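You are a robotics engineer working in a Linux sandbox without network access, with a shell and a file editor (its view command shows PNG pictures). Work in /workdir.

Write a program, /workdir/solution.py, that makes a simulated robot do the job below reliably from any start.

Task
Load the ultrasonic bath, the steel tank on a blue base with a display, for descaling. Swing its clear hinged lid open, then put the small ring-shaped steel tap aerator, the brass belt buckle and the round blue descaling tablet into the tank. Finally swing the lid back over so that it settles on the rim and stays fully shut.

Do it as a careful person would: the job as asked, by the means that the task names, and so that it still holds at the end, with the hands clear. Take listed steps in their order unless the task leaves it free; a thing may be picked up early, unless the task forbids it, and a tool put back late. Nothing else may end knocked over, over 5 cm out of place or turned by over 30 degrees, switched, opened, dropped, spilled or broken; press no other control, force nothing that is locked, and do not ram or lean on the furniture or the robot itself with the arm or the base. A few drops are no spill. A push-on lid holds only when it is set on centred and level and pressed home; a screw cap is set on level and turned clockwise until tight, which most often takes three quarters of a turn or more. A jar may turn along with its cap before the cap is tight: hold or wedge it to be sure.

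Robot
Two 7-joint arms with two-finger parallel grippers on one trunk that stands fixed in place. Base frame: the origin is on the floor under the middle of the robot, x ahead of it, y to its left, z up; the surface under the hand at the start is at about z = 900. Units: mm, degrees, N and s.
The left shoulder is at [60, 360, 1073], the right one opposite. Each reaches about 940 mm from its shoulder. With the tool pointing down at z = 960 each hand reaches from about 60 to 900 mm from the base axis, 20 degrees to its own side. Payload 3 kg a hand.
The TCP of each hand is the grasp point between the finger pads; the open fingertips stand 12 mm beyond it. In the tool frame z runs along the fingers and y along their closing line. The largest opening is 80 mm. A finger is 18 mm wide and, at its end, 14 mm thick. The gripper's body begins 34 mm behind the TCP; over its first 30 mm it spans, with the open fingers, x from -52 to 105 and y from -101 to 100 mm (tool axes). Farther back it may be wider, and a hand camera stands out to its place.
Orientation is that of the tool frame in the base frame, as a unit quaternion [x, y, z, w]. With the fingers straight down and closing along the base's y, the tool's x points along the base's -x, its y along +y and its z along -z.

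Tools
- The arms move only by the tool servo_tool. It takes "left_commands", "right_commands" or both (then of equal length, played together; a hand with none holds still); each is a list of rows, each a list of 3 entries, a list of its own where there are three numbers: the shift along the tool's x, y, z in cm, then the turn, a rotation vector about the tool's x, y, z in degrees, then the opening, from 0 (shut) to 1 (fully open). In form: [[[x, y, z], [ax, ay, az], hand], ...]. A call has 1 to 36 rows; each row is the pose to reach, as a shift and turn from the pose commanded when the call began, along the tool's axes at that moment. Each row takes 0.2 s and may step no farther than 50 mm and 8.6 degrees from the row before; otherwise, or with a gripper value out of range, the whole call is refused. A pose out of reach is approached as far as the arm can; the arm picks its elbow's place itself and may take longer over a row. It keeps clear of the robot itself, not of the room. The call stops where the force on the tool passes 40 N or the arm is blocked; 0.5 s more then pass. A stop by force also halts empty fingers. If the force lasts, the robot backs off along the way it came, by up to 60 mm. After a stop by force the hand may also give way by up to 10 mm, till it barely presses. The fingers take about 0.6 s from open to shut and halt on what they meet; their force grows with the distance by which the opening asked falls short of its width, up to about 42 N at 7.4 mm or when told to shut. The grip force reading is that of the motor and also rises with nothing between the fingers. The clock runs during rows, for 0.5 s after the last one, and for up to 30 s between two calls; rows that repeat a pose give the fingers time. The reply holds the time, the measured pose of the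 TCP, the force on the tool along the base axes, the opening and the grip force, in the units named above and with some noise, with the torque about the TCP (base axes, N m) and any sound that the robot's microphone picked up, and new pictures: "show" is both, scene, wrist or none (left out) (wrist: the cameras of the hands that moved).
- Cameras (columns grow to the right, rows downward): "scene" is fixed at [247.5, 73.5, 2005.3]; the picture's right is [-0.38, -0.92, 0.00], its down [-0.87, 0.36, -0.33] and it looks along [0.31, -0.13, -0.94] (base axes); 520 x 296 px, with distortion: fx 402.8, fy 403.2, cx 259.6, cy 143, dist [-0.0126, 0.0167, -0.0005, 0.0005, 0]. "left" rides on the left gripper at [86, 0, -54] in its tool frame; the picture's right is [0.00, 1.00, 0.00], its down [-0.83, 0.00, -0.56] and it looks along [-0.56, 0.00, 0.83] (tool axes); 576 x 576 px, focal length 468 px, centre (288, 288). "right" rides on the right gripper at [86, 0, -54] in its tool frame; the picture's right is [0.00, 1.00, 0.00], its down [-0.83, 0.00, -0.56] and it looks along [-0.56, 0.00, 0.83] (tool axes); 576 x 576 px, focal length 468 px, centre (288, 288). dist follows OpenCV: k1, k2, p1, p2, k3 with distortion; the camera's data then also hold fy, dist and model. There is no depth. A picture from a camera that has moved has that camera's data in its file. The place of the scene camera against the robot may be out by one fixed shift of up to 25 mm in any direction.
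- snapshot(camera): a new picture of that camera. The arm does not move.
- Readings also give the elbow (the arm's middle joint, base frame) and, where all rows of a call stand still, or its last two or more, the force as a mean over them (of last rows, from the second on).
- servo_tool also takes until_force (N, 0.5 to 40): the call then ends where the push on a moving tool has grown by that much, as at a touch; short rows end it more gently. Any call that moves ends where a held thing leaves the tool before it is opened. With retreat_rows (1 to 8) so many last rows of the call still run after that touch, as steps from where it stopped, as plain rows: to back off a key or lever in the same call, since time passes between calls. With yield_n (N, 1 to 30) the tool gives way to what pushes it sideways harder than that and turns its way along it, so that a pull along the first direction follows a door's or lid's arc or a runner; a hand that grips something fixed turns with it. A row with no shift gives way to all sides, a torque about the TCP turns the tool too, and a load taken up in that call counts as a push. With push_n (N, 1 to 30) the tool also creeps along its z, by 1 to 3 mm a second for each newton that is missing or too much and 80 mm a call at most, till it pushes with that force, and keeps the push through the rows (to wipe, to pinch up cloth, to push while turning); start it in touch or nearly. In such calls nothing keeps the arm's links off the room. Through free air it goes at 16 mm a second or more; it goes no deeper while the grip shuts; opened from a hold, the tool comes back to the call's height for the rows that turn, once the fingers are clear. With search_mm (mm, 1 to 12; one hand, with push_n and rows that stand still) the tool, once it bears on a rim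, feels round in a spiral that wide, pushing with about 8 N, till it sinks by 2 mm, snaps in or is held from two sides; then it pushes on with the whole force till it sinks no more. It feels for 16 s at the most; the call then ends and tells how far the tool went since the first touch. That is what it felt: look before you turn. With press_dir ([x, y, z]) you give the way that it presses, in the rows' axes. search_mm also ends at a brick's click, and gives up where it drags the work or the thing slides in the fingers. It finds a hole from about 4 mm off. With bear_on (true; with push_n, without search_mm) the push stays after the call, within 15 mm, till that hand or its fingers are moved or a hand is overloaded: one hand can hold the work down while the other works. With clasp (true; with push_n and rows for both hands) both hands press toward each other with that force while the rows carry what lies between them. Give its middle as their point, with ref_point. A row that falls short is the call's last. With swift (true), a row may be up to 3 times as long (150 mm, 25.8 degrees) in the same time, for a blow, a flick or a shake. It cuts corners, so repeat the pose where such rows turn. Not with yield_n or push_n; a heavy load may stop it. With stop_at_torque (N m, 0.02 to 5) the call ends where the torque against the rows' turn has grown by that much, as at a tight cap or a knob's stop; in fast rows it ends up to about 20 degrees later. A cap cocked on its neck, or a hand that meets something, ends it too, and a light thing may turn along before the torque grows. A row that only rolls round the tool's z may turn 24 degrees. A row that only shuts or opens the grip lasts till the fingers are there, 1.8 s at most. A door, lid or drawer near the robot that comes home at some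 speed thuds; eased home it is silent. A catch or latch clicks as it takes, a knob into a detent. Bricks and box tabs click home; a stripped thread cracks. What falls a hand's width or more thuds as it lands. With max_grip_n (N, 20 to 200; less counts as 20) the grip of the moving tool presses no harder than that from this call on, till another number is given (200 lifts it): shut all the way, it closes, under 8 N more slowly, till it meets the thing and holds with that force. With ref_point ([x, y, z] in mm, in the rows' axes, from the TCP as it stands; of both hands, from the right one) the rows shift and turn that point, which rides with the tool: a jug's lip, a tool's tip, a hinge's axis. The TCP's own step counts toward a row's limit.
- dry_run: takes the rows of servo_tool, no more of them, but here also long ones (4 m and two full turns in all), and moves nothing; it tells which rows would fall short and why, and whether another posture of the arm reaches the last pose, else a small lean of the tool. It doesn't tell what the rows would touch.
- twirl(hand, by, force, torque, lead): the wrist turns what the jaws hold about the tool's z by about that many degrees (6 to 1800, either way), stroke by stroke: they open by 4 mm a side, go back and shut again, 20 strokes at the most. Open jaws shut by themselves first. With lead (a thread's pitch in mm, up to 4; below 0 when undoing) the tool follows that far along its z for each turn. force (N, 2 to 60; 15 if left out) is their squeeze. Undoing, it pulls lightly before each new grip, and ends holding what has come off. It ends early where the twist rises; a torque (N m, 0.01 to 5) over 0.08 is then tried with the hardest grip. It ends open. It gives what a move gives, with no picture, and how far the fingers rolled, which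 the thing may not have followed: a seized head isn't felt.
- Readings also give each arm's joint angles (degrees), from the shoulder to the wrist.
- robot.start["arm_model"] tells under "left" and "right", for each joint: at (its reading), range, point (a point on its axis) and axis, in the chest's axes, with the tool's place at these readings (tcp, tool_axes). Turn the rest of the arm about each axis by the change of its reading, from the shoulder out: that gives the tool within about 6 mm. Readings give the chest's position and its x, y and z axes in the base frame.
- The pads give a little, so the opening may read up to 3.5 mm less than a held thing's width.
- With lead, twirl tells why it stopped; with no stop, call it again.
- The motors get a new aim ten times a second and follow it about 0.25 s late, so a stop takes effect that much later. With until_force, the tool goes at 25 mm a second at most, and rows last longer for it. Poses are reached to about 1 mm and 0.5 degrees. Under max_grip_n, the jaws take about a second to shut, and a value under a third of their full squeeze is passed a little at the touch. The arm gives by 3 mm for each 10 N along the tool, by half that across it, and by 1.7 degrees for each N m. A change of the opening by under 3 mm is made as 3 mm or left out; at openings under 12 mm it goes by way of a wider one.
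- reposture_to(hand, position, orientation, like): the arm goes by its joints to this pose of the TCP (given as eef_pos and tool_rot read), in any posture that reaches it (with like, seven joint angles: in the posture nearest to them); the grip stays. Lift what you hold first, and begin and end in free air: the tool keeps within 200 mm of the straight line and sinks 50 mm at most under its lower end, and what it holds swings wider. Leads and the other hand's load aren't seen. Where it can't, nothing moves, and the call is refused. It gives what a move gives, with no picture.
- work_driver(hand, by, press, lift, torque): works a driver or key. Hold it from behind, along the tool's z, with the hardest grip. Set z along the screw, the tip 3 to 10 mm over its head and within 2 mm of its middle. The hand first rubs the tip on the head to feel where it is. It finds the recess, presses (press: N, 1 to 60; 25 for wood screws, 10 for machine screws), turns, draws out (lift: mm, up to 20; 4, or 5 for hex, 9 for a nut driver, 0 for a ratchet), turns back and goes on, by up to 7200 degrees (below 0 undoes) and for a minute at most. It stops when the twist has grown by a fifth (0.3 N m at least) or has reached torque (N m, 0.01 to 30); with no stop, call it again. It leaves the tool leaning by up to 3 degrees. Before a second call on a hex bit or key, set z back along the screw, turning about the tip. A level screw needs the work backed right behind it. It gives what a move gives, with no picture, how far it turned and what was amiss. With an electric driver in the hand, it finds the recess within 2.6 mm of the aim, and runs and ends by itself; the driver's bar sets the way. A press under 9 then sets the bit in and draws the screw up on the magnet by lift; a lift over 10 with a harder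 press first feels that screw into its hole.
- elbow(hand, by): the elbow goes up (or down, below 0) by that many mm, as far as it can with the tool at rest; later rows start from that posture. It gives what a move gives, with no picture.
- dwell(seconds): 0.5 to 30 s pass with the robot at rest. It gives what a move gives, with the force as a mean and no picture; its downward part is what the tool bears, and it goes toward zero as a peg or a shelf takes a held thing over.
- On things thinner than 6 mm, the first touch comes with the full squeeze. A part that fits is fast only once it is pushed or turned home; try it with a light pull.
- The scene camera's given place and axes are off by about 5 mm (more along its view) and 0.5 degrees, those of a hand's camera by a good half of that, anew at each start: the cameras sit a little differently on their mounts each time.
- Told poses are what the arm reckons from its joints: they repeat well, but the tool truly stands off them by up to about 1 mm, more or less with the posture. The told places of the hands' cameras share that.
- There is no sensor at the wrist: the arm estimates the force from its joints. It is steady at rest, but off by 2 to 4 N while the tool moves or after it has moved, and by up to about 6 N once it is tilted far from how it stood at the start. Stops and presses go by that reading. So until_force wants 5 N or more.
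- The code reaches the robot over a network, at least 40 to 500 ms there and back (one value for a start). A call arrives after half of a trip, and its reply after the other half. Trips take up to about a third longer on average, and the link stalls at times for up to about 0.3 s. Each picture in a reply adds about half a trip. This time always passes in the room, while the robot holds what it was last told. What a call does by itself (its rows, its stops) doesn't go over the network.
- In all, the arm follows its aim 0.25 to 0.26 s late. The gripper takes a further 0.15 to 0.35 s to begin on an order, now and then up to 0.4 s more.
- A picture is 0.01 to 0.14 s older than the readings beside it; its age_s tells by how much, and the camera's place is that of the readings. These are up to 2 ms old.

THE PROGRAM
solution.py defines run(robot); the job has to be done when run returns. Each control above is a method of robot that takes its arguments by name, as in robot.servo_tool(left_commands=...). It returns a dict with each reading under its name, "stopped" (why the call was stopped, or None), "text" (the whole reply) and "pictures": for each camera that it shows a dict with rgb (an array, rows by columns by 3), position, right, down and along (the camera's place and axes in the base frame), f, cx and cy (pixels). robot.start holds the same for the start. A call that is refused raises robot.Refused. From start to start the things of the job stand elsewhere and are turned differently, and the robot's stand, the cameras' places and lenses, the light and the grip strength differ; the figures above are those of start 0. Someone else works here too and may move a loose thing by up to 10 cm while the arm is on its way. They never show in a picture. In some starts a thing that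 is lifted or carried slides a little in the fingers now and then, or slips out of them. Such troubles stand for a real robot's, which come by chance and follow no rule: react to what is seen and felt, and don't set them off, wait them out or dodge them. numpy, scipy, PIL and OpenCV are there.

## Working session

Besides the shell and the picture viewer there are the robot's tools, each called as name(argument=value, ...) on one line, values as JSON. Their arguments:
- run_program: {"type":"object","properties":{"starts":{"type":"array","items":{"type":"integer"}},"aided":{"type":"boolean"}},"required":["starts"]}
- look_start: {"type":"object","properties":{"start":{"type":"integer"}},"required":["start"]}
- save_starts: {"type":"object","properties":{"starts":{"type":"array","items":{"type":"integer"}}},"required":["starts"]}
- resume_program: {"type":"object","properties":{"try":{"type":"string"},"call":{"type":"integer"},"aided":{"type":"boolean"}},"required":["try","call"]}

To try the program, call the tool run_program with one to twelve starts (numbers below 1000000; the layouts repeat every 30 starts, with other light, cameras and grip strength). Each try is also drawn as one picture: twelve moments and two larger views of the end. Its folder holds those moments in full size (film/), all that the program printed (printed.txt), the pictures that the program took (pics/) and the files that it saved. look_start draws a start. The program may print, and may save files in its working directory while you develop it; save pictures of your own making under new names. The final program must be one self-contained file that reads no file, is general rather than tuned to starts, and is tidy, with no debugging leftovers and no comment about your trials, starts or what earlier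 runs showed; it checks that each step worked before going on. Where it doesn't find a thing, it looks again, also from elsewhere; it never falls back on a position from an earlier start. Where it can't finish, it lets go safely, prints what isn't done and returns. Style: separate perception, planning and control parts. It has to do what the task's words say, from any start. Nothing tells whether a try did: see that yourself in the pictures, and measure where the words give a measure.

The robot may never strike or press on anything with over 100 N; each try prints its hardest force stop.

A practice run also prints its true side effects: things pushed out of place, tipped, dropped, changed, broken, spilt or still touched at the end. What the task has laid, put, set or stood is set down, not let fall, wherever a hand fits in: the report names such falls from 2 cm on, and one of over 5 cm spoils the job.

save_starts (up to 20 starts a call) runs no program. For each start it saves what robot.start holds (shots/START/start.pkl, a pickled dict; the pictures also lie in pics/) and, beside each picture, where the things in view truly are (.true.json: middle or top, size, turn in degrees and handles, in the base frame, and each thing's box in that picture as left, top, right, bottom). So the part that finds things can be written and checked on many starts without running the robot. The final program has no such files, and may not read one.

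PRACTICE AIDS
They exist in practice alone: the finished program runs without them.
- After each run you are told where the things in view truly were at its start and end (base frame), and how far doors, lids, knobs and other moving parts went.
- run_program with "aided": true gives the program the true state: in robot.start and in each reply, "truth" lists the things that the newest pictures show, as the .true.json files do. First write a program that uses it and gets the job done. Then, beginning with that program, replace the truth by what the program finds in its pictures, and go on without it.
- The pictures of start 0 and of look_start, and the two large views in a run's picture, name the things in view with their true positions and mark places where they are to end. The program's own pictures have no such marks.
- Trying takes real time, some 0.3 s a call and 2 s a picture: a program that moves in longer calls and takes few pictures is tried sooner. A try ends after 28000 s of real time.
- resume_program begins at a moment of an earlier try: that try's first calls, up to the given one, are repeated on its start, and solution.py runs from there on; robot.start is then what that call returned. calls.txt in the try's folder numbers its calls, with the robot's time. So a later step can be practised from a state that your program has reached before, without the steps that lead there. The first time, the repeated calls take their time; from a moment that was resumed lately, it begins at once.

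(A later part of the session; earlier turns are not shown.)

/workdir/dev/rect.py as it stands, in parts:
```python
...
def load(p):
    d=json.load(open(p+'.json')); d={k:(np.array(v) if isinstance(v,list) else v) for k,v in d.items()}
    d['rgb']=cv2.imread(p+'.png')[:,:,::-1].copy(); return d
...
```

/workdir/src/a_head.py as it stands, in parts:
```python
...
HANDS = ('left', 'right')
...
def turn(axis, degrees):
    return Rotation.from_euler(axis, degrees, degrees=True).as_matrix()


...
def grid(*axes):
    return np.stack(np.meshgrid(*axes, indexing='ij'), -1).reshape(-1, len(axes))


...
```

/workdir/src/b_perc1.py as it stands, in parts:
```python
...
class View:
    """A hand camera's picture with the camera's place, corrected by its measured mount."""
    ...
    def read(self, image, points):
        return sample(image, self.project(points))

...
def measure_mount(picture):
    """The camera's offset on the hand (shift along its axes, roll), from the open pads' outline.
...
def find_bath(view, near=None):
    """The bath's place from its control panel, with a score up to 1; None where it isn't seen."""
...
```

run_program(starts=[1,2,3,4,5,6,7,8,9,10], aided=true)

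```text
start 1: the program ran to its end; ended at 28 s after 14 calls; force stops 0; side effects: none; picture: runs/006_start1/film.png
truly, at the start (base frame, mm): ultrasonic bath lid middle [745.0, 80.0, 1041.0], turned to -0.0 degrees (shut 0.0, open 105.0); tap aerator middle [466.0, 269.0, 908.0], turned -39.0 degrees; ultrasonic bath top [750.0, 80.0, 954.0], turned -90.0 degrees; brass belt buckle middle [559.0, 161.0, 904.0], turned 18.0 degrees; descaling tablet middle [339.0, -128.0, 908.0], turned 134.0 degrees; ultrasonic bath start button middle [652.0, 10.0, 946.0], slid to -0.0 (shut 0.0, open 3.0); battery charger refresh button middle [575.0, -200.0, 925.0], slid to -0.0 (shut 0.0, open 3.0); shower rose middle [560.0, 0.0, 908.0], turned -50.0 degrees
truly, at the end (base frame, mm): ultrasonic bath lid middle [745.0, 80.0, 1041.0], turned to -0.0 degrees (shut 0.0, open 105.0); tap aerator middle [466.0, 269.0, 908.0], turned -39.0 degrees; ultrasonic bath top [750.0, 80.0, 954.0], turned -90.0 degrees; brass belt buckle middle [559.0, 161.0, 904.0], turned 18.0 degrees; descaling tablet middle [339.0, -128.0, 908.0], turned 134.0 degrees; battery charger refresh button middle [575.0, -200.0, 925.0], slid to -0.0 (shut 0.0, open 3.0); shower rose middle [560.0, 0.0, 908.0], turned -50.0 degrees; yellow duster middle [387.0, 118.0, 901.0], its own corners [[256.0, 235.0, 901.0], [268.0, -4.0, 901.0], [510.0, 6.0, 901.0], [498.0, 245.0, 901.0]], 100% lying open; sponge middle [550.0, 350.0, 916.0]; battery charger middle [630.0, -200.0, 918.0], turned -90.0 degrees; ultrasonic bath start button middle [652.0, 10.0, 946.0], slid to -0.0 (shut 0.0, open 3.0); nail brush middle [510.0, 560.0, 917.0], turned -75.0 degrees; battery tester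 middle [610.0, -360.0, 919.0], turned -90.0 degrees; ultrasonic bath time button middle [652.0, 150.0, 946.0], slid to -0.0 (shut 0.0, open 3.0); left top drawer middle [466.0, 50.0, 742.0], slid to 0.0 (shut 0.0, open 380.0)
truly, parts that move: ultrasonic bath lid turns from 0 (shut) to 105 (open) degrees: -0 at the start, -0 to -0 on the way, -0 at the end; ultrasonic bath start button slides from 0 (shut) to 3 (open) mm: -0 at the start, -0 to -0 on the way, -0 at the end; battery charger refresh button slides from 0 (shut) to 3 (open) mm: -0 at the start, -0 to -0 on the way, -0 at the end; battery tester button slides from 0 (shut) to 3 (open) mm: -0 at the start, -0 to -0 on the way, -0 at the end; ultrasonic bath time button slides from 0 (shut) to 3 (open) mm: -0 at the start, -0 to -0 on the way, -0 at the end; wind-up torch crank turns from 0 (shut) to 360 (open) degrees: 0 at the start, 0 to 0 on the way, 0 at the end; wind-up torch switch switch turns from 0 (shut) to 20 (open) degrees: -0 at the start, -0 to -0 on the way, -0 at the end; left top drawer slides from 0 (shut) to 380 (open) mm: 0 at the start, 0 to 0 on the way, 0 at the end

start 2: the program ran to its end; ended at 30 s after 14 calls; force stops 0; side effects: none; picture: runs/006_start2/film.png
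truly, at the start (base frame, mm): ultrasonic bath lid middle [745.0, 80.0, 1041.0], turned to -0.0 degrees (shut 0.0, open 105.0); tap aerator middle [645.0, 260.0, 908.0], turned 170.0 degrees; ultrasonic bath top [750.0, 80.0, 954.0], turned -90.0 degrees; brass belt buckle middle [560.0, 113.0, 904.0], turned -16.0 degrees; descaling tablet middle [301.0, -26.0, 908.0], turned 178.0 degrees; battery charger refresh button middle [575.0, -200.0, 925.0], slid to -0.0 (shut 0.0, open 3.0)
truly, at the end (base frame, mm): ultrasonic bath lid middle [745.0, 80.0, 1041.0], turned to -0.0 degrees (shut 0.0, open 105.0); tap aerator middle [645.0, 260.0, 908.0], turned 170.0 degrees; brass belt buckle middle [560.0, 113.0, 904.0], turned -16.0 degrees; descaling tablet middle [301.0, -26.0, 908.0], turned 178.0 degrees; yellow duster middle [387.0, 118.0, 901.0], its own corners [[256.0, 235.0, 901.0], [268.0, -4.0, 901.0], [510.0, 6.0, 901.0], [498.0, 245.0, 901.0]], 100% lying open; shower rose middle [560.0, 0.0, 908.0], turned -50.0 degrees; sponge middle [550.0, 350.0, 916.0]; ultrasonic bath start button middle [652.0, 10.0, 946.0], slid to -0.0 (shut 0.0, open 3.0); nail brush middle [510.0, 560.0, 917.0], turned -75.0 degrees; left top drawer middle [466.0, 50.0, 742.0], slid to 0.0 (shut 0.0, open 380.0); battery charger middle [630.0, -200.0, 918.0], turned -90.0 degrees; ultrasonic bath time button middle [652.0, 150.0, 946.0], slid to -0.0 (shut 0.0, open 3.0)
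truly, parts that move: ultrasonic bath lid turns from 0 (shut) to 105 (open) degrees: -0 at the start, -0 to -0 on the way, -0 at the end; battery charger refresh button slides from 0 (shut) to 3 (open) mm: -0 at the start, -0 to -0 on the way, -0 at the end; battery tester button slides from 0 (shut) to 3 (open) mm: -0 at the start, -0 to -0 on the way, -0 at the end; ultrasonic bath time button slides from 0 (shut) to 3 (open) mm: -0 at the start, -0 to -0 on the way, -0 at the end; wind-up torch crank turns from 0 (shut) to 360 (open) degrees: 0 at the start, 0 to 0 on the way, 0 at the end; wind-up torch switch switch turns from 0 (shut) to 20 (open) degrees: -0 at the start, -0 to -0 on the way, -0 at the end; ultrasonic bath start button slides from 0 (shut) to 3 (open) mm: -0 at the start, -0 to -0 on the way, -0 at the end; crank washer crank turns from 0 (shut) to 360 (open) degrees: 0 at the start, 0 to 0 on the way, 0 at the end

start 3: the program ran to its end; ended at 32 s after 14 calls; force stops 0; side effects: none; picture: runs/006_start3/film.png
truly, at the start (base frame, mm): ultrasonic bath lid middle [745.0, 80.0, 1041.0], turned to -0.0 degrees (shut 0.0, open 105.0); tap aerator middle [658.0, 240.0, 908.0], turned 88.0 degrees; ultrasonic bath top [750.0, 80.0, 954.0], turned -90.0 degrees; brass belt buckle middle [425.0, -43.0, 904.0], turned -170.0 degrees; descaling tablet middle [535.0, -108.0, 908.0], turned -120.0 degrees
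truly, at the end (base frame, mm): ultrasonic bath lid middle [745.0, 80.0, 1041.0], turned to -0.0 degrees (shut 0.0, open 105.0); tap aerator middle [658.0, 240.0, 908.0], turned 88.0 degrees; ultrasonic bath top [750.0, 80.0, 954.0], turned -90.0 degrees; brass belt buckle middle [425.0, -43.0, 904.0], turned -170.0 degrees; descaling tablet middle [535.0, -108.0, 908.0], turned -120.0 degrees; battery charger refresh button middle [575.0, -200.0, 925.0], slid to -0.0 (shut 0.0, open 3.0); ultrasonic bath start button middle [652.0, 10.0, 946.0], slid to -0.0 (shut 0.0, open 3.0); shower rose middle [560.0, 0.0, 908.0], turned -50.0 degrees; battery charger middle [630.0, -200.0, 918.0], turned -90.0 degrees; ultrasonic bath time button middle [652.0, 150.0, 946.0], slid to -0.0 (shut 0.0, open 3.0); ultrasonic bath middle [733.0, 80.0, 968.0], turned -90.0 degrees; battery tester middle [610.0, -360.0, 919.0], turned -90.0 degrees; yellow duster middle [387.0, 118.0, 901.0], its own corners [[256.0, 235.0, 901.0], [268.0, -4.0, 901.0], [510.0, 6.0, 901.0], [498.0, 245.0, 901.0]], 100% lying open; green rechargeable battery middle [779.0, -258.0, 911.0], turned -90.0 degrees; sponge middle [550.0, 350.0, 916.0]; orange rechargeable battery middle [779.0, -286.0, 911.0], turned -90.0 degrees
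truly, parts that move: ultrasonic bath lid turns from 0 (shut) to 105 (open) degrees: -0 at the start, -0 to -0 on the way, -0 at the end; battery charger refresh button slides from 0 (shut) to 3 (open) mm: -0 at the start, -0 to -0 on the way, -0 at the end; battery tester button slides from 0 (shut) to 3 (open) mm: -0 at the start, -0 to -0 on the way, -0 at the end; ultrasonic bath time button slides from 0 (shut) to 3 (open) mm: -0 at the start, -0 to -0 on the way, -0 at the end; wind-up torch crank turns from 0 (shut) to 360 (open) degrees: 0 at the start, 0 to 0 on the way, 0 at the end; wind-up torch switch switch turns from 0 (shut) to 20 (open) degrees: -0 at the start, -0 to -0 on the way, -0 at the end; ultrasonic bath start button slides from 0 (shut) to 3 (open) mm: -0 at the start, -0 to -0 on the way, -0 at the end; crank washer crank turns from 0 (shut) to 360 (open) degrees: 0 at the start, 0 to 0 on the way, 0 at the end

start 4: the program ran to its end; ended at 34 s after 14 calls; force stops 0; side effects: none; picture: runs/006_start4/film.png
truly, at the start (base frame, mm): ultrasonic bath lid middle [695.0, 80.0, 1041.0], turned to -0.0 degrees (shut 0.0, open 105.0); tap aerator middle [522.0, 263.0, 908.0], turned 66.0 degrees; ultrasonic bath top [700.0, 80.0, 954.0], turned -90.0 degrees; brass belt buckle middle [599.0, 266.0, 904.0], turned -31.0 degrees; descaling tablet middle [363.0, -162.0, 908.0], turned 7.0 degrees
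truly, at the end (base frame, mm): ultrasonic bath lid middle [695.0, 80.0, 1041.0], turned to -0.0 degrees (shut 0.0, open 105.0); tap aerator middle [522.0, 263.0, 908.0], turned 66.0 degrees; ultrasonic bath top [700.0, 80.0, 954.0], turned -90.0 degrees; brass belt buckle middle [599.0, 266.0, 904.0], turned -31.0 degrees; descaling tablet middle [400.0, -202.0, 908.0], turned 14.0 degrees; battery charger refresh button middle [525.0, -200.0, 925.0], slid to -0.0 (shut 0.0, open 3.0); battery charger middle [580.0, -200.0, 918.0], turned -90.0 degrees; shower rose middle [510.0, 0.0, 908.0], turned -50.0 degrees; battery tester button middle [526.0, -334.0, 927.0], slid to -0.0 (shut 0.0, open 3.0); ultrasonic bath start button middle [602.0, 10.0, 946.0], slid to -0.0 (shut 0.0, open 3.0); sponge middle [500.0, 350.0, 916.0]; battery tester middle [560.0, -360.0, 919.0], turned -90.0 degrees; yellow duster middle [337.0, 119.0, 901.0], its own corners [[206.0, 235.0, 901.0], [218.0, -4.0, 901.0], [460.0, 6.0, 901.0], [448.0, 245.0, 901.0]], 100% lying open; nail brush middle [460.0, 560.0, 917.0], turned -75.0 degrees; ultrasonic bath time button middle [602.0, 150.0, 946.0], slid to -0.0 (shut 0.0, open 3.0); green rechargeable battery middle [729.0, -258.0, 911.0], turned -90.0 degrees
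truly, parts that move: ultrasonic bath lid turns from 0 (shut) to 105 (open) degrees: -0 at the start, -0 to -0 on the way, -0 at the end; battery charger refresh button slides from 0 (shut) to 3 (open) mm: -0 at the start, -0 to -0 on the way, -0 at the end; battery tester button slides from 0 (shut) to 3 (open) mm: -0 at the start, -0 to -0 on the way, -0 at the end; ultrasonic bath time button slides from 0 (shut) to 3 (open) mm: -0 at the start, -0 to -0 on the way, -0 at the end; ultrasonic bath start button slides from 0 (shut) to 3 (open) mm: -0 at the start, -0 to -0 on the way, -0 at the end; wind-up torch crank turns from 0 (shut) to 360 (open) degrees: 0 at the start, 0 to 0 on the way, 0 at the end; wind-up torch switch switch turns from 0 (shut) to 20 (open) degrees: -0 at the start, -0 to -0 on the way, -0 at the end; crank washer crank turns from 0 (shut) to 360 (open) degrees: 0 at the start, 0 to 0 on the way, 0 at the end

start 5: the program ran to its end; ended at 35 s after 14 calls; force stops 0; side effects: none; picture: runs/006_start5/film.png
truly, at the start (base frame, mm): ultrasonic bath lid middle [795.0, -20.0, 1041.0], turned to -0.0 degrees (shut 0.0, open 105.0); tap aerator middle [585.0, 92.0, 908.0], turned 170.0 degrees; ultrasonic bath top [800.0, -20.0, 954.0], turned -90.0 degrees; brass belt buckle middle [604.0, 9.0, 904.0], turned -46.0 degrees; descaling tablet middle [533.0, -333.0, 908.0], turned 86.0 degrees; sponge middle [600.0, 250.0, 916.0]
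truly, at the end (base frame, mm): ultrasonic bath lid middle [795.0, -20.0, 1041.0], turned to -0.0 degrees (shut 0.0, open 105.0); tap aerator middle [585.0, 92.0, 908.0], turned 170.0 degrees; ultrasonic bath top [800.0, -20.0, 954.0], turned -90.0 degrees; brass belt buckle middle [604.0, 9.0, 904.0], turned -46.0 degrees; descaling tablet middle [533.0, -333.0, 908.0], turned 86.0 degrees; battery charger refresh button middle [625.0, -300.0, 925.0], slid to -0.0 (shut 0.0, open 3.0); battery tester button middle [626.0, -434.0, 927.0], slid to -0.0 (shut 0.0, open 3.0); battery charger middle [680.0, -300.0, 918.0], turned -90.0 degrees; battery tester middle [660.0, -460.0, 919.0], turned -90.0 degrees; shower rose middle [610.0, -100.0, 908.0], turned -50.0 degrees; ultrasonic bath start button middle [702.0, -90.0, 946.0], slid to -0.0 (shut 0.0, open 3.0); wind-up torch switch switch middle [659.0, -601.0, 941.0], turned to -0.0 degrees (shut 0.0, open 20.0); green rechargeable battery middle [829.0, -358.0, 911.0], turned -90.0 degrees; orange rechargeable battery middle [829.0, -386.0, 911.0], turned -90.0 degrees; wind-up torch crank middle [617.0, -658.0, 966.0], turned to 0.0 degrees (shut 0.0, open 360.0); blue rechargeable battery middle [829.0, -414.0, 911.0], turned -90.0 degrees
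truly, parts that move: ultrasonic bath lid turns from 0 (shut) to 105 (open) degrees: -0 at the start, -0 to -0 on the way, -0 at the end; battery charger refresh button slides from 0 (shut) to 3 (open) mm: -0 at the start, -0 to -0 on the way, -0 at the end; battery tester button slides from 0 (shut) to 3 (open) mm: -0 at the start, -0 to -0 on the way, -0 at the end; ultrasonic bath start button slides from 0 (shut) to 3 (open) mm: -0 at the start, -0 to -0 on the way, -0 at the end; ultrasonic bath time button slides from 0 (shut) to 3 (open) mm: -0 at the start, -0 to -0 on the way, -0 at the end; left top drawer slides from 0 (shut) to 380 (open) mm: 0 at the start, 0 to 0 on the way, 0 at the end; wind-up torch switch switch turns from 0 (shut) to 20 (open) degrees: -0 at the start, -0 to -0 on the way, -0 at the end; wind-up torch crank turns from 0 (shut) to 360 (open) degrees: 0 at the start, 0 to 0 on the way, 0 at the end

start 6: the program ran to its end; ended at 32 s after 14 calls; force stops 0; side effects: none; picture: runs/006_start6/film.png
truly, at the start (base frame, mm): ultrasonic bath lid middle [695.0, 30.0, 1041.0], turned to -0.0 degrees (shut 0.0, open 105.0); tap aerator middle [534.0, 155.0, 908.0], turned 80.0 degrees; ultrasonic bath top [700.0, 30.0, 954.0], turned -90.0 degrees; brass belt buckle middle [533.0, 67.0, 904.0], turned 74.0 degrees; descaling tablet middle [460.0, -178.0, 908.0], turned -52.0 degrees; battery charger refresh button middle [525.0, -250.0, 925.0], slid to -0.0 (shut 0.0, open 3.0)
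truly, at the end (base frame, mm): ultrasonic bath lid middle [695.0, 30.0, 1041.0], turned to -0.0 degrees (shut 0.0, open 105.0); tap aerator middle [534.0, 155.0, 908.0], turned 80.0 degrees; ultrasonic bath top [700.0, 30.0, 954.0], turned -90.0 degrees; brass belt buckle middle [533.0, 67.0, 904.0], turned 74.0 degrees; descaling tablet middle [460.0, -178.0, 908.0], turned -52.0 degrees; battery charger refresh button middle [525.0, -250.0, 925.0], slid to -0.0 (shut 0.0, open 3.0); battery charger middle [580.0, -250.0, 918.0], turned -90.0 degrees; shower rose middle [510.0, -50.0, 908.0], turned -50.0 degrees; ultrasonic bath start button middle [602.0, -40.0, 946.0], slid to -0.0 (shut 0.0, open 3.0); battery tester button middle [526.0, -384.0, 927.0], slid to -0.0 (shut 0.0, open 3.0); battery tester middle [560.0, -410.0, 919.0], turned -90.0 degrees; sponge middle [500.0, 300.0, 916.0]; yellow duster middle [337.0, 69.0, 901.0], its own corners [[206.0, 185.0, 901.0], [218.0, -54.0, 901.0], [460.0, -44.0, 901.0], [448.0, 195.0, 901.0]], 100% lying open; ultrasonic bath time button middle [602.0, 100.0, 946.0], slid to -0.0 (shut 0.0, open 3.0); ultrasonic bath middle [683.0, 30.0, 968.0], turned -90.0 degrees; green rechargeable battery middle [729.0, -308.0, 911.0], turned -90.0 degrees
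truly, parts that move: ultrasonic bath lid turns from 0 (shut) to 105 (open) degrees: -0 at the start, -0 to -0 on the way, -0 at the end; battery charger refresh button slides from 0 (shut) to 3 (open) mm: -0 at the start, -0 to -0 on the way, -0 at the end; ultrasonic bath time button slides from 0 (shut) to 3 (open) mm: -0 at the start, -0 to -0 on the way, -0 at the end; battery tester button slides from 0 (shut) to 3 (open) mm: -0 at the start, -0 to -0 on the way, -0 at the end; wind-up torch switch switch turns from 0 (shut) to 20 (open) degrees: -0 at the start, -0 to -0 on the way, -0 at the end; wind-up torch crank turns from 0 (shut) to 360 (open) degrees: 0 at the start, 0 to 0 on the way, 0 at the end; ultrasonic bath start button slides from 0 (shut) to 3 (open) mm: -0 at the start, -0 to -0 on the way, -0 at the end

start 7: the program ran to its end; ended at 30 s after 14 calls; force stops 0; side effects: none; picture: runs/006_start7/film.png
truly, at the start (base frame, mm): ultrasonic bath lid middle [745.0, 30.0, 1041.0], turned to -0.0 degrees (shut 0.0, open 105.0); tap aerator middle [536.0, 179.0, 908.0], turned 27.0 degrees; ultrasonic bath top [750.0, 30.0, 954.0], turned -90.0 degrees; brass belt buckle middle [559.0, 76.0, 904.0], turned 68.0 degrees; descaling tablet middle [434.0, -294.0, 908.0], turned 157.0 degrees; battery charger refresh button middle [575.0, -250.0, 925.0], slid to -0.0 (shut 0.0, open 3.0)
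truly, at the end (base frame, mm): ultrasonic bath lid middle [745.0, 30.0, 1041.0], turned to -0.0 degrees (shut 0.0, open 105.0); tap aerator middle [536.0, 179.0, 908.0], turned 27.0 degrees; ultrasonic bath top [750.0, 30.0, 954.0], turned -90.0 degrees; brass belt buckle middle [559.0, 76.0, 904.0], turned 68.0 degrees; descaling tablet middle [434.0, -294.0, 908.0], turned 157.0 degrees; battery charger refresh button middle [575.0, -250.0, 925.0], slid to -0.0 (shut 0.0, open 3.0); battery tester button middle [576.0, -384.0, 927.0], slid to -0.0 (shut 0.0, open 3.0); battery charger middle [630.0, -250.0, 918.0], turned -90.0 degrees; battery tester middle [610.0, -410.0, 919.0], turned -90.0 degrees; shower rose middle [560.0, -50.0, 908.0], turned -50.0 degrees; sponge middle [550.0, 300.0, 916.0]; ultrasonic bath start button middle [652.0, -40.0, 946.0], slid to -0.0 (shut 0.0, open 3.0); nail brush middle [510.0, 510.0, 917.0], turned -75.0 degrees; wind-up torch middle [601.0, -585.0, 920.0], turned -104.0 degrees; green rechargeable battery middle [779.0, -308.0, 911.0], turned -90.0 degrees; orange rechargeable battery middle [779.0, -336.0, 911.0], turned -90.0 degrees
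truly, parts that move: ultrasonic bath lid turns from 0 (shut) to 105 (open) degrees: -0 at the start, -0 to -0 on the way, -0 at the end; battery charger refresh button slides from 0 (shut) to 3 (open) mm: -0 at the start, -0 to -0 on the way, -0 at the end; ultrasonic bath time button slides from 0 (shut) to 3 (open) mm: -0 at the start, -0 to -0 on the way, -0 at the end; battery tester button slides from 0 (shut) to 3 (open) mm: -0 at the start, -0 to -0 on the way, -0 at the end; wind-up torch crank turns from 0 (shut) to 360 (open) degrees: 0 at the start, 0 to 0 on the way, 0 at the end; wind-up torch switch switch turns from 0 (shut) to 20 (open) degrees: -0 at the start, -0 to -0 on the way, -0 at the end; ultrasonic bath start button slides from 0 (shut) to 3 (open) mm: -0 at the start, -0 to -0 on the way, -0 at the end

start 8: the program ran to its end; ended at 36 s after 14 calls; force stops 0; side effects: none; picture: runs/006_start8/film.png
truly, at the start (base frame, mm): ultrasonic bath lid middle [695.0, 30.0, 1041.0], turned to -0.0 degrees (shut 0.0, open 105.0); tap aerator middle [616.0, 229.0, 908.0], turned -5.0 degrees; ultrasonic bath top [700.0, 30.0, 954.0], turned -90.0 degrees; brass belt buckle middle [505.0, 201.0, 904.0], turned 8.0 degrees; descaling tablet middle [288.0, -91.0, 908.0], turned 107.0 degrees
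truly, at the end (base frame, mm): ultrasonic bath lid middle [695.0, 30.0, 1041.0], turned to -0.0 degrees (shut 0.0, open 105.0); tap aerator middle [616.0, 229.0, 908.0], turned -5.0 degrees; brass belt buckle middle [505.0, 201.0, 904.0], turned 8.0 degrees; descaling tablet middle [288.0, -91.0, 908.0], turned 107.0 degrees; yellow duster middle [337.0, 69.0, 901.0], its own corners [[206.0, 185.0, 901.0], [218.0, -54.0, 901.0], [460.0, -44.0, 901.0], [448.0, 195.0, 901.0]], 100% lying open; shower rose middle [510.0, -50.0, 908.0], turned -50.0 degrees; sponge middle [500.0, 300.0, 916.0]; battery charger refresh button middle [525.0, -250.0, 925.0], slid to -0.0 (shut 0.0, open 3.0); ultrasonic bath start button middle [602.0, -40.0, 946.0], slid to -0.0 (shut 0.0, open 3.0); nail brush middle [460.0, 510.0, 917.0], turned -75.0 degrees; battery charger middle [580.0, -250.0, 918.0], turned -90.0 degrees; ultrasonic bath time button middle [602.0, 100.0, 946.0], slid to -0.0 (shut 0.0, open 3.0); left top drawer middle [416.0, 0.0, 742.0], slid to 0.0 (shut 0.0, open 380.0); battery tester button middle [526.0, -384.0, 927.0], slid to -0.0 (shut 0.0, open 3.0); yellow sponge middle [640.0, 510.0, 916.0]
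truly, parts that move: ultrasonic bath lid turns from 0 (shut) to 105 (open) degrees: -0 at the start, -0 to -0 on the way, -0 at the end; battery charger refresh button slides from 0 (shut) to 3 (open) mm: -0 at the start, -0 to -0 on the way, -0 at the end; ultrasonic bath time button slides from 0 (shut) to 3 (open) mm: -0 at the start, -0 to -0 on the way, -0 at the end; battery tester button slides from 0 (shut) to 3 (open) mm: -0 at the start, -0 to -0 on the way, -0 at the end; wind-up torch switch switch turns from 0 (shut) to 20 (open) degrees: -0 at the start, -0 to -0 on the way, -0 at the end; ultrasonic bath start button slides from 0 (shut) to 3 (open) mm: -0 at the start, -0 to -0 on the way, -0 at the end; left top drawer slides from 0 (shut) to 380 (open) mm: 0 at the start, 0 to 0 on the way, 0 at the end

start 9: the program ran to its end; ended at 31 s after 14 calls; force stops 0; side effects: none; picture: runs/006_start9/film.png
truly, at the start (base frame, mm): ultrasonic bath lid middle [695.0, 30.0, 1041.0], turned to -0.0 degrees (shut 0.0, open 105.0); tap aerator middle [484.0, 227.0, 908.0], turned 72.0 degrees; ultrasonic bath top [700.0, 30.0, 954.0], turned -90.0 degrees; brass belt buckle middle [515.0, 103.0, 904.0], turned -118.0 degrees; descaling tablet middle [437.0, -193.0, 908.0], turned 52.0 degrees
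truly, at the end (base frame, mm): ultrasonic bath lid middle [695.0, 30.0, 1041.0], turned to -0.0 degrees (shut 0.0, open 105.0); tap aerator middle [484.0, 227.0, 908.0], turned 72.0 degrees; ultrasonic bath top [700.0, 30.0, 954.0], turned -90.0 degrees; brass belt buckle middle [515.0, 103.0, 904.0], turned -118.0 degrees; descaling tablet middle [437.0, -193.0, 908.0], turned 52.0 degrees; battery charger refresh button middle [525.0, -250.0, 925.0], slid to -0.0 (shut 0.0, open 3.0); battery charger middle [580.0, -250.0, 918.0], turned -90.0 degrees; shower rose middle [510.0, -50.0, 908.0], turned -50.0 degrees; ultrasonic bath start button middle [602.0, -40.0, 946.0], slid to -0.0 (shut 0.0, open 3.0); battery tester button middle [526.0, -384.0, 927.0], slid to -0.0 (shut 0.0, open 3.0); battery tester middle [560.0, -410.0, 919.0], turned -90.0 degrees; sponge middle [500.0, 300.0, 916.0]; yellow duster middle [337.0, 69.0, 901.0], its own corners [[206.0, 185.0, 901.0], [218.0, -54.0, 901.0], [460.0, -44.0, 901.0], [448.0, 195.0, 901.0]], 100% lying open; nail brush middle [460.0, 510.0, 917.0], turned -75.0 degrees; green rechargeable battery middle [729.0, -308.0, 911.0], turned -90.0 degrees; ultrasonic bath time button middle [602.0, 100.0, 946.0], slid to -0.0 (shut 0.0, open 3.0)
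truly, parts that move: ultrasonic bath lid turns from 0 (shut) to 105 (open) degrees: -0 at the start, -0 to -0 on the way, -0 at the end; battery charger refresh button slides from 0 (shut) to 3 (open) mm: -0 at the start, -0 to -0 on the way, -0 at the end; tea towel holder bottom arm turns from 0 (shut) to 80 (open) degrees: 8 at the start, 8 to 8 on the way, 8 at the end; ultrasonic bath time button slides from 0 (shut) to 3 (open) mm: -0 at the start, -0 to -0 on the way, -0 at the end; battery tester button slides from 0 (shut) to 3 (open) mm: -0 at the start, -0 to -0 on the way, -0 at the end; wind-up torch switch switch turns from 0 (shut) to 20 (open) degrees: -0 at the start, -0 to -0 on the way, -0 at the end; wind-up torch crank turns from 0 (shut) to 360 (open) degrees: 0 at the start, 0 to 0 on the way, 0 at the end; ultrasonic bath start button slides from 0 (shut) to 3 (open) mm: -0 at the start, -0 to -0 on the way, -0 at the end

start 10: the program ran to its end; ended at 31 s after 14 calls; force stops 0; side effects: none; picture: runs/006_start10/film.png
truly, at the start (base frame, mm): ultrasonic bath lid middle [695.0, -20.0, 1041.0], turned to -0.0 degrees (shut 0.0, open 105.0); tap aerator middle [416.0, 170.0, 908.0], turned 135.0 degrees; ultrasonic bath top [700.0, -20.0, 954.0], turned -90.0 degrees; brass belt buckle middle [311.0, -137.0, 904.0], turned -90.0 degrees; descaling tablet middle [476.0, -290.0, 908.0], turned -82.0 degrees; battery charger refresh button middle [525.0, -300.0, 925.0], slid to -0.0 (shut 0.0, open 3.0)
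truly, at the end (base frame, mm): ultrasonic bath lid middle [695.0, -20.0, 1041.0], turned to -0.0 degrees (shut 0.0, open 105.0); tap aerator middle [416.0, 170.0, 908.0], turned 135.0 degrees; ultrasonic bath top [700.0, -20.0, 954.0], turned -90.0 degrees; brass belt buckle middle [311.0, -137.0, 904.0], turned -90.0 degrees; descaling tablet middle [476.0, -290.0, 908.0], turned -82.0 degrees; battery charger refresh button middle [525.0, -300.0, 925.0], slid to -0.0 (shut 0.0, open 3.0); battery charger middle [580.0, -300.0, 918.0], turned -90.0 degrees; battery tester button middle [526.0, -434.0, 927.0], slid to -0.0 (shut 0.0, open 3.0); battery tester middle [560.0, -460.0, 919.0], turned -90.0 degrees; shower rose middle [510.0, -100.0, 908.0], turned -50.0 degrees; ultrasonic bath start button middle [602.0, -90.0, 946.0], slid to -0.0 (shut 0.0, open 3.0); green rechargeable battery middle [729.0, -358.0, 911.0], turned -90.0 degrees; orange rechargeable battery middle [729.0, -386.0, 911.0], turned -90.0 degrees; nail brush middle [460.0, 460.0, 917.0], turned -75.0 degrees; battery tray middle [730.0, -400.0, 910.0], turned -90.0 degrees; blue rechargeable battery middle [729.0, -414.0, 911.0], turned -90.0 degrees
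truly, parts that move: ultrasonic bath lid turns from 0 (shut) to 105 (open) degrees: -0 at the start, -0 to -0 on the way, -0 at the end; battery charger refresh button slides from 0 (shut) to 3 (open) mm: -0 at the start, -0 to -0 on the way, -0 at the end; ultrasonic bath start button slides from 0 (shut) to 3 (open) mm: -0 at the start, -0 to -0 on the way, -0 at the end; ultrasonic bath time button slides from 0 (shut) to 3 (open) mm: -0 at the start, -0 to -0 on the way, -0 at the end; battery tester button slides from 0 (shut) to 3 (open) mm: -0 at the start, -0 to -0 on the way, -0 at the end; wind-up torch switch switch turns from 0 (shut) to 20 (open) degrees: -0 at the start, -0 to -0 on the way, -0 at the end; wind-up torch crank turns from 0 (shut) to 360 (open) degrees: 0 at the start, 0 to 0 on the way, 0 at the end; left top drawer slides from 0 (shut) to 380 (open) mm: 0 at the start, 0 to 0 on the way, 0 at the end
```

```bash
cd /workdir; cat > dev/data.py <<'E'
import pickle, glob, numpy as np
def records(pattern='runs/006_start*/rec.pkl'):
    for f in sorted(glob.glob(pattern), key=lambda s:int(s.split('start')[1].split('/')[0])):
        yield f.split('/')[1], pickle.load(open(f,'rb'))
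E
cat > dev/t2.py <<'E'
import sys; sys.path.insert(0,'dev')
from data import *
exec(open('src/a_head.py').read()+open('src/b_perc1.py').read())
np.set_printoptions(precision=1,suppress=True,linewidth=200)
rows=[]
for name,rec in records():
    M={h:np.array([np.r_[measure_mount(r['pic'])] for r in rec if r['hand']==h][:5]) for h in HANDS}
    m={h:np.median(M[h][:,:4],0) for h in HANDS}
    out=f"{name} spread {np.ptp(M['left'][:,:4],axis=0)} {np.ptp(M['right'][:,:4],axis=0)} minq {min(M['left'][:,4].min(),M['right'][:,4].min()):.2f}"
    row=[]
    for r in rec:
        v=View(r['pic'],r['tcp'],m[r['hand']]); piv=r['truth']['ultrasonic bath lid']['pivot']
        if r['tag']=='bath':
            b,sc=find_bath(v); out+=f" bath {np.array([b.x-piv[0]+76,b.y-piv[1],b.yaw])} {sc:.2f}"
        for n in ('tap aerator','brass belt buckle','descaling tablet'):
            if n not in r['truth']: continue
            t=r['truth'][n]; c=np.array(t['centre'])
            want = r['tag'].endswith(n) or (r['tag']=='survey' and (r['hand']=='left')==(c[1]>20))
            if want:
                z={'t':916,'b':904,'d':914}[n[0]]
                g=grid(np.arange(-40,40,.5),np.arange(-40,40,.5),[0]).reshape(160,160,3)
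                P=g@turn('z',t['yaw'] if n[0]=='b' else 0).T+[c[0],c[1],z]
                im=v.read(v.rgb,P)[::-1,::-1,::-1].copy(); cv2.drawMarker(im,(80,80),(0,0,255),0,6)
                row.append(((n[0],r['tag'][0]),im))
    print(out); row.sort(key=lambda a:a[0]); row=[a[1] for a in row]
    rows.append(np.hstack(row+[np.zeros_like(row[0])]*(9-len(row))))
cv2.imwrite('view/m.jpg',np.vstack(rows[:7]),[1,92])
E
python3 dev/t2.py
```

```text
006_start1 spread [0.  0.1 0.  0.1] [0.1 0.1 0.1 0.1] minq 0.67 bath [-0.1 -0.4  0. ] 0.62
006_start2 spread [0.2 0.2 0.1 0.2] [0.1 0.1 0.1 0.1] minq 0.65 bath [0.3 1.  0.1] 0.59
006_start3 spread [0.1 0.1 0.1 0.2] [0.1 0.1 0.  0.2] minq 0.58 bath [-0.1 -0.2 -0.1] 0.63
006_start4 spread [0.1 0.1 0.  0.1] [0.  0.1 0.  0. ] minq 0.66 bath [-1.  -0.1  0. ] 0.63
006_start5 spread [0.2 0.1 0.1 0.2] [0.1 0.1 0.1 0.1] minq 0.56 bath [-0.3 -1.1 -0.3] 0.75
006_start6 spread [0.1 0.1 0.  0.2] [0.2 0.1 0.2 0.2] minq 0.54 bath [0.7 0.9 0. ] 0.73
006_start7 spread [0.  0.1 0.1 0.1] [0.1 0.2 0.2 0.1] minq 0.62 bath [-0.4  0.9  0.2] 0.69
006_start8 spread [0. 0. 0. 0.] [0.1 0.2 0.2 0.1] minq 0.63 bath [-0.  -0.5  0.1] 0.73
006_start9 spread [0.1 0.1 0.  0.1] [0.1 0.1 0.1 0.1] minq 0.60 bath [-0.6 -0.1  0.1] 0.70
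006_start10 spread [0.1 0.2 0.  0.1] [0.1 0.1 0.2 0.1] minq 0.65 bath [ 0.7 -1.3 -0.1] 0.76
```

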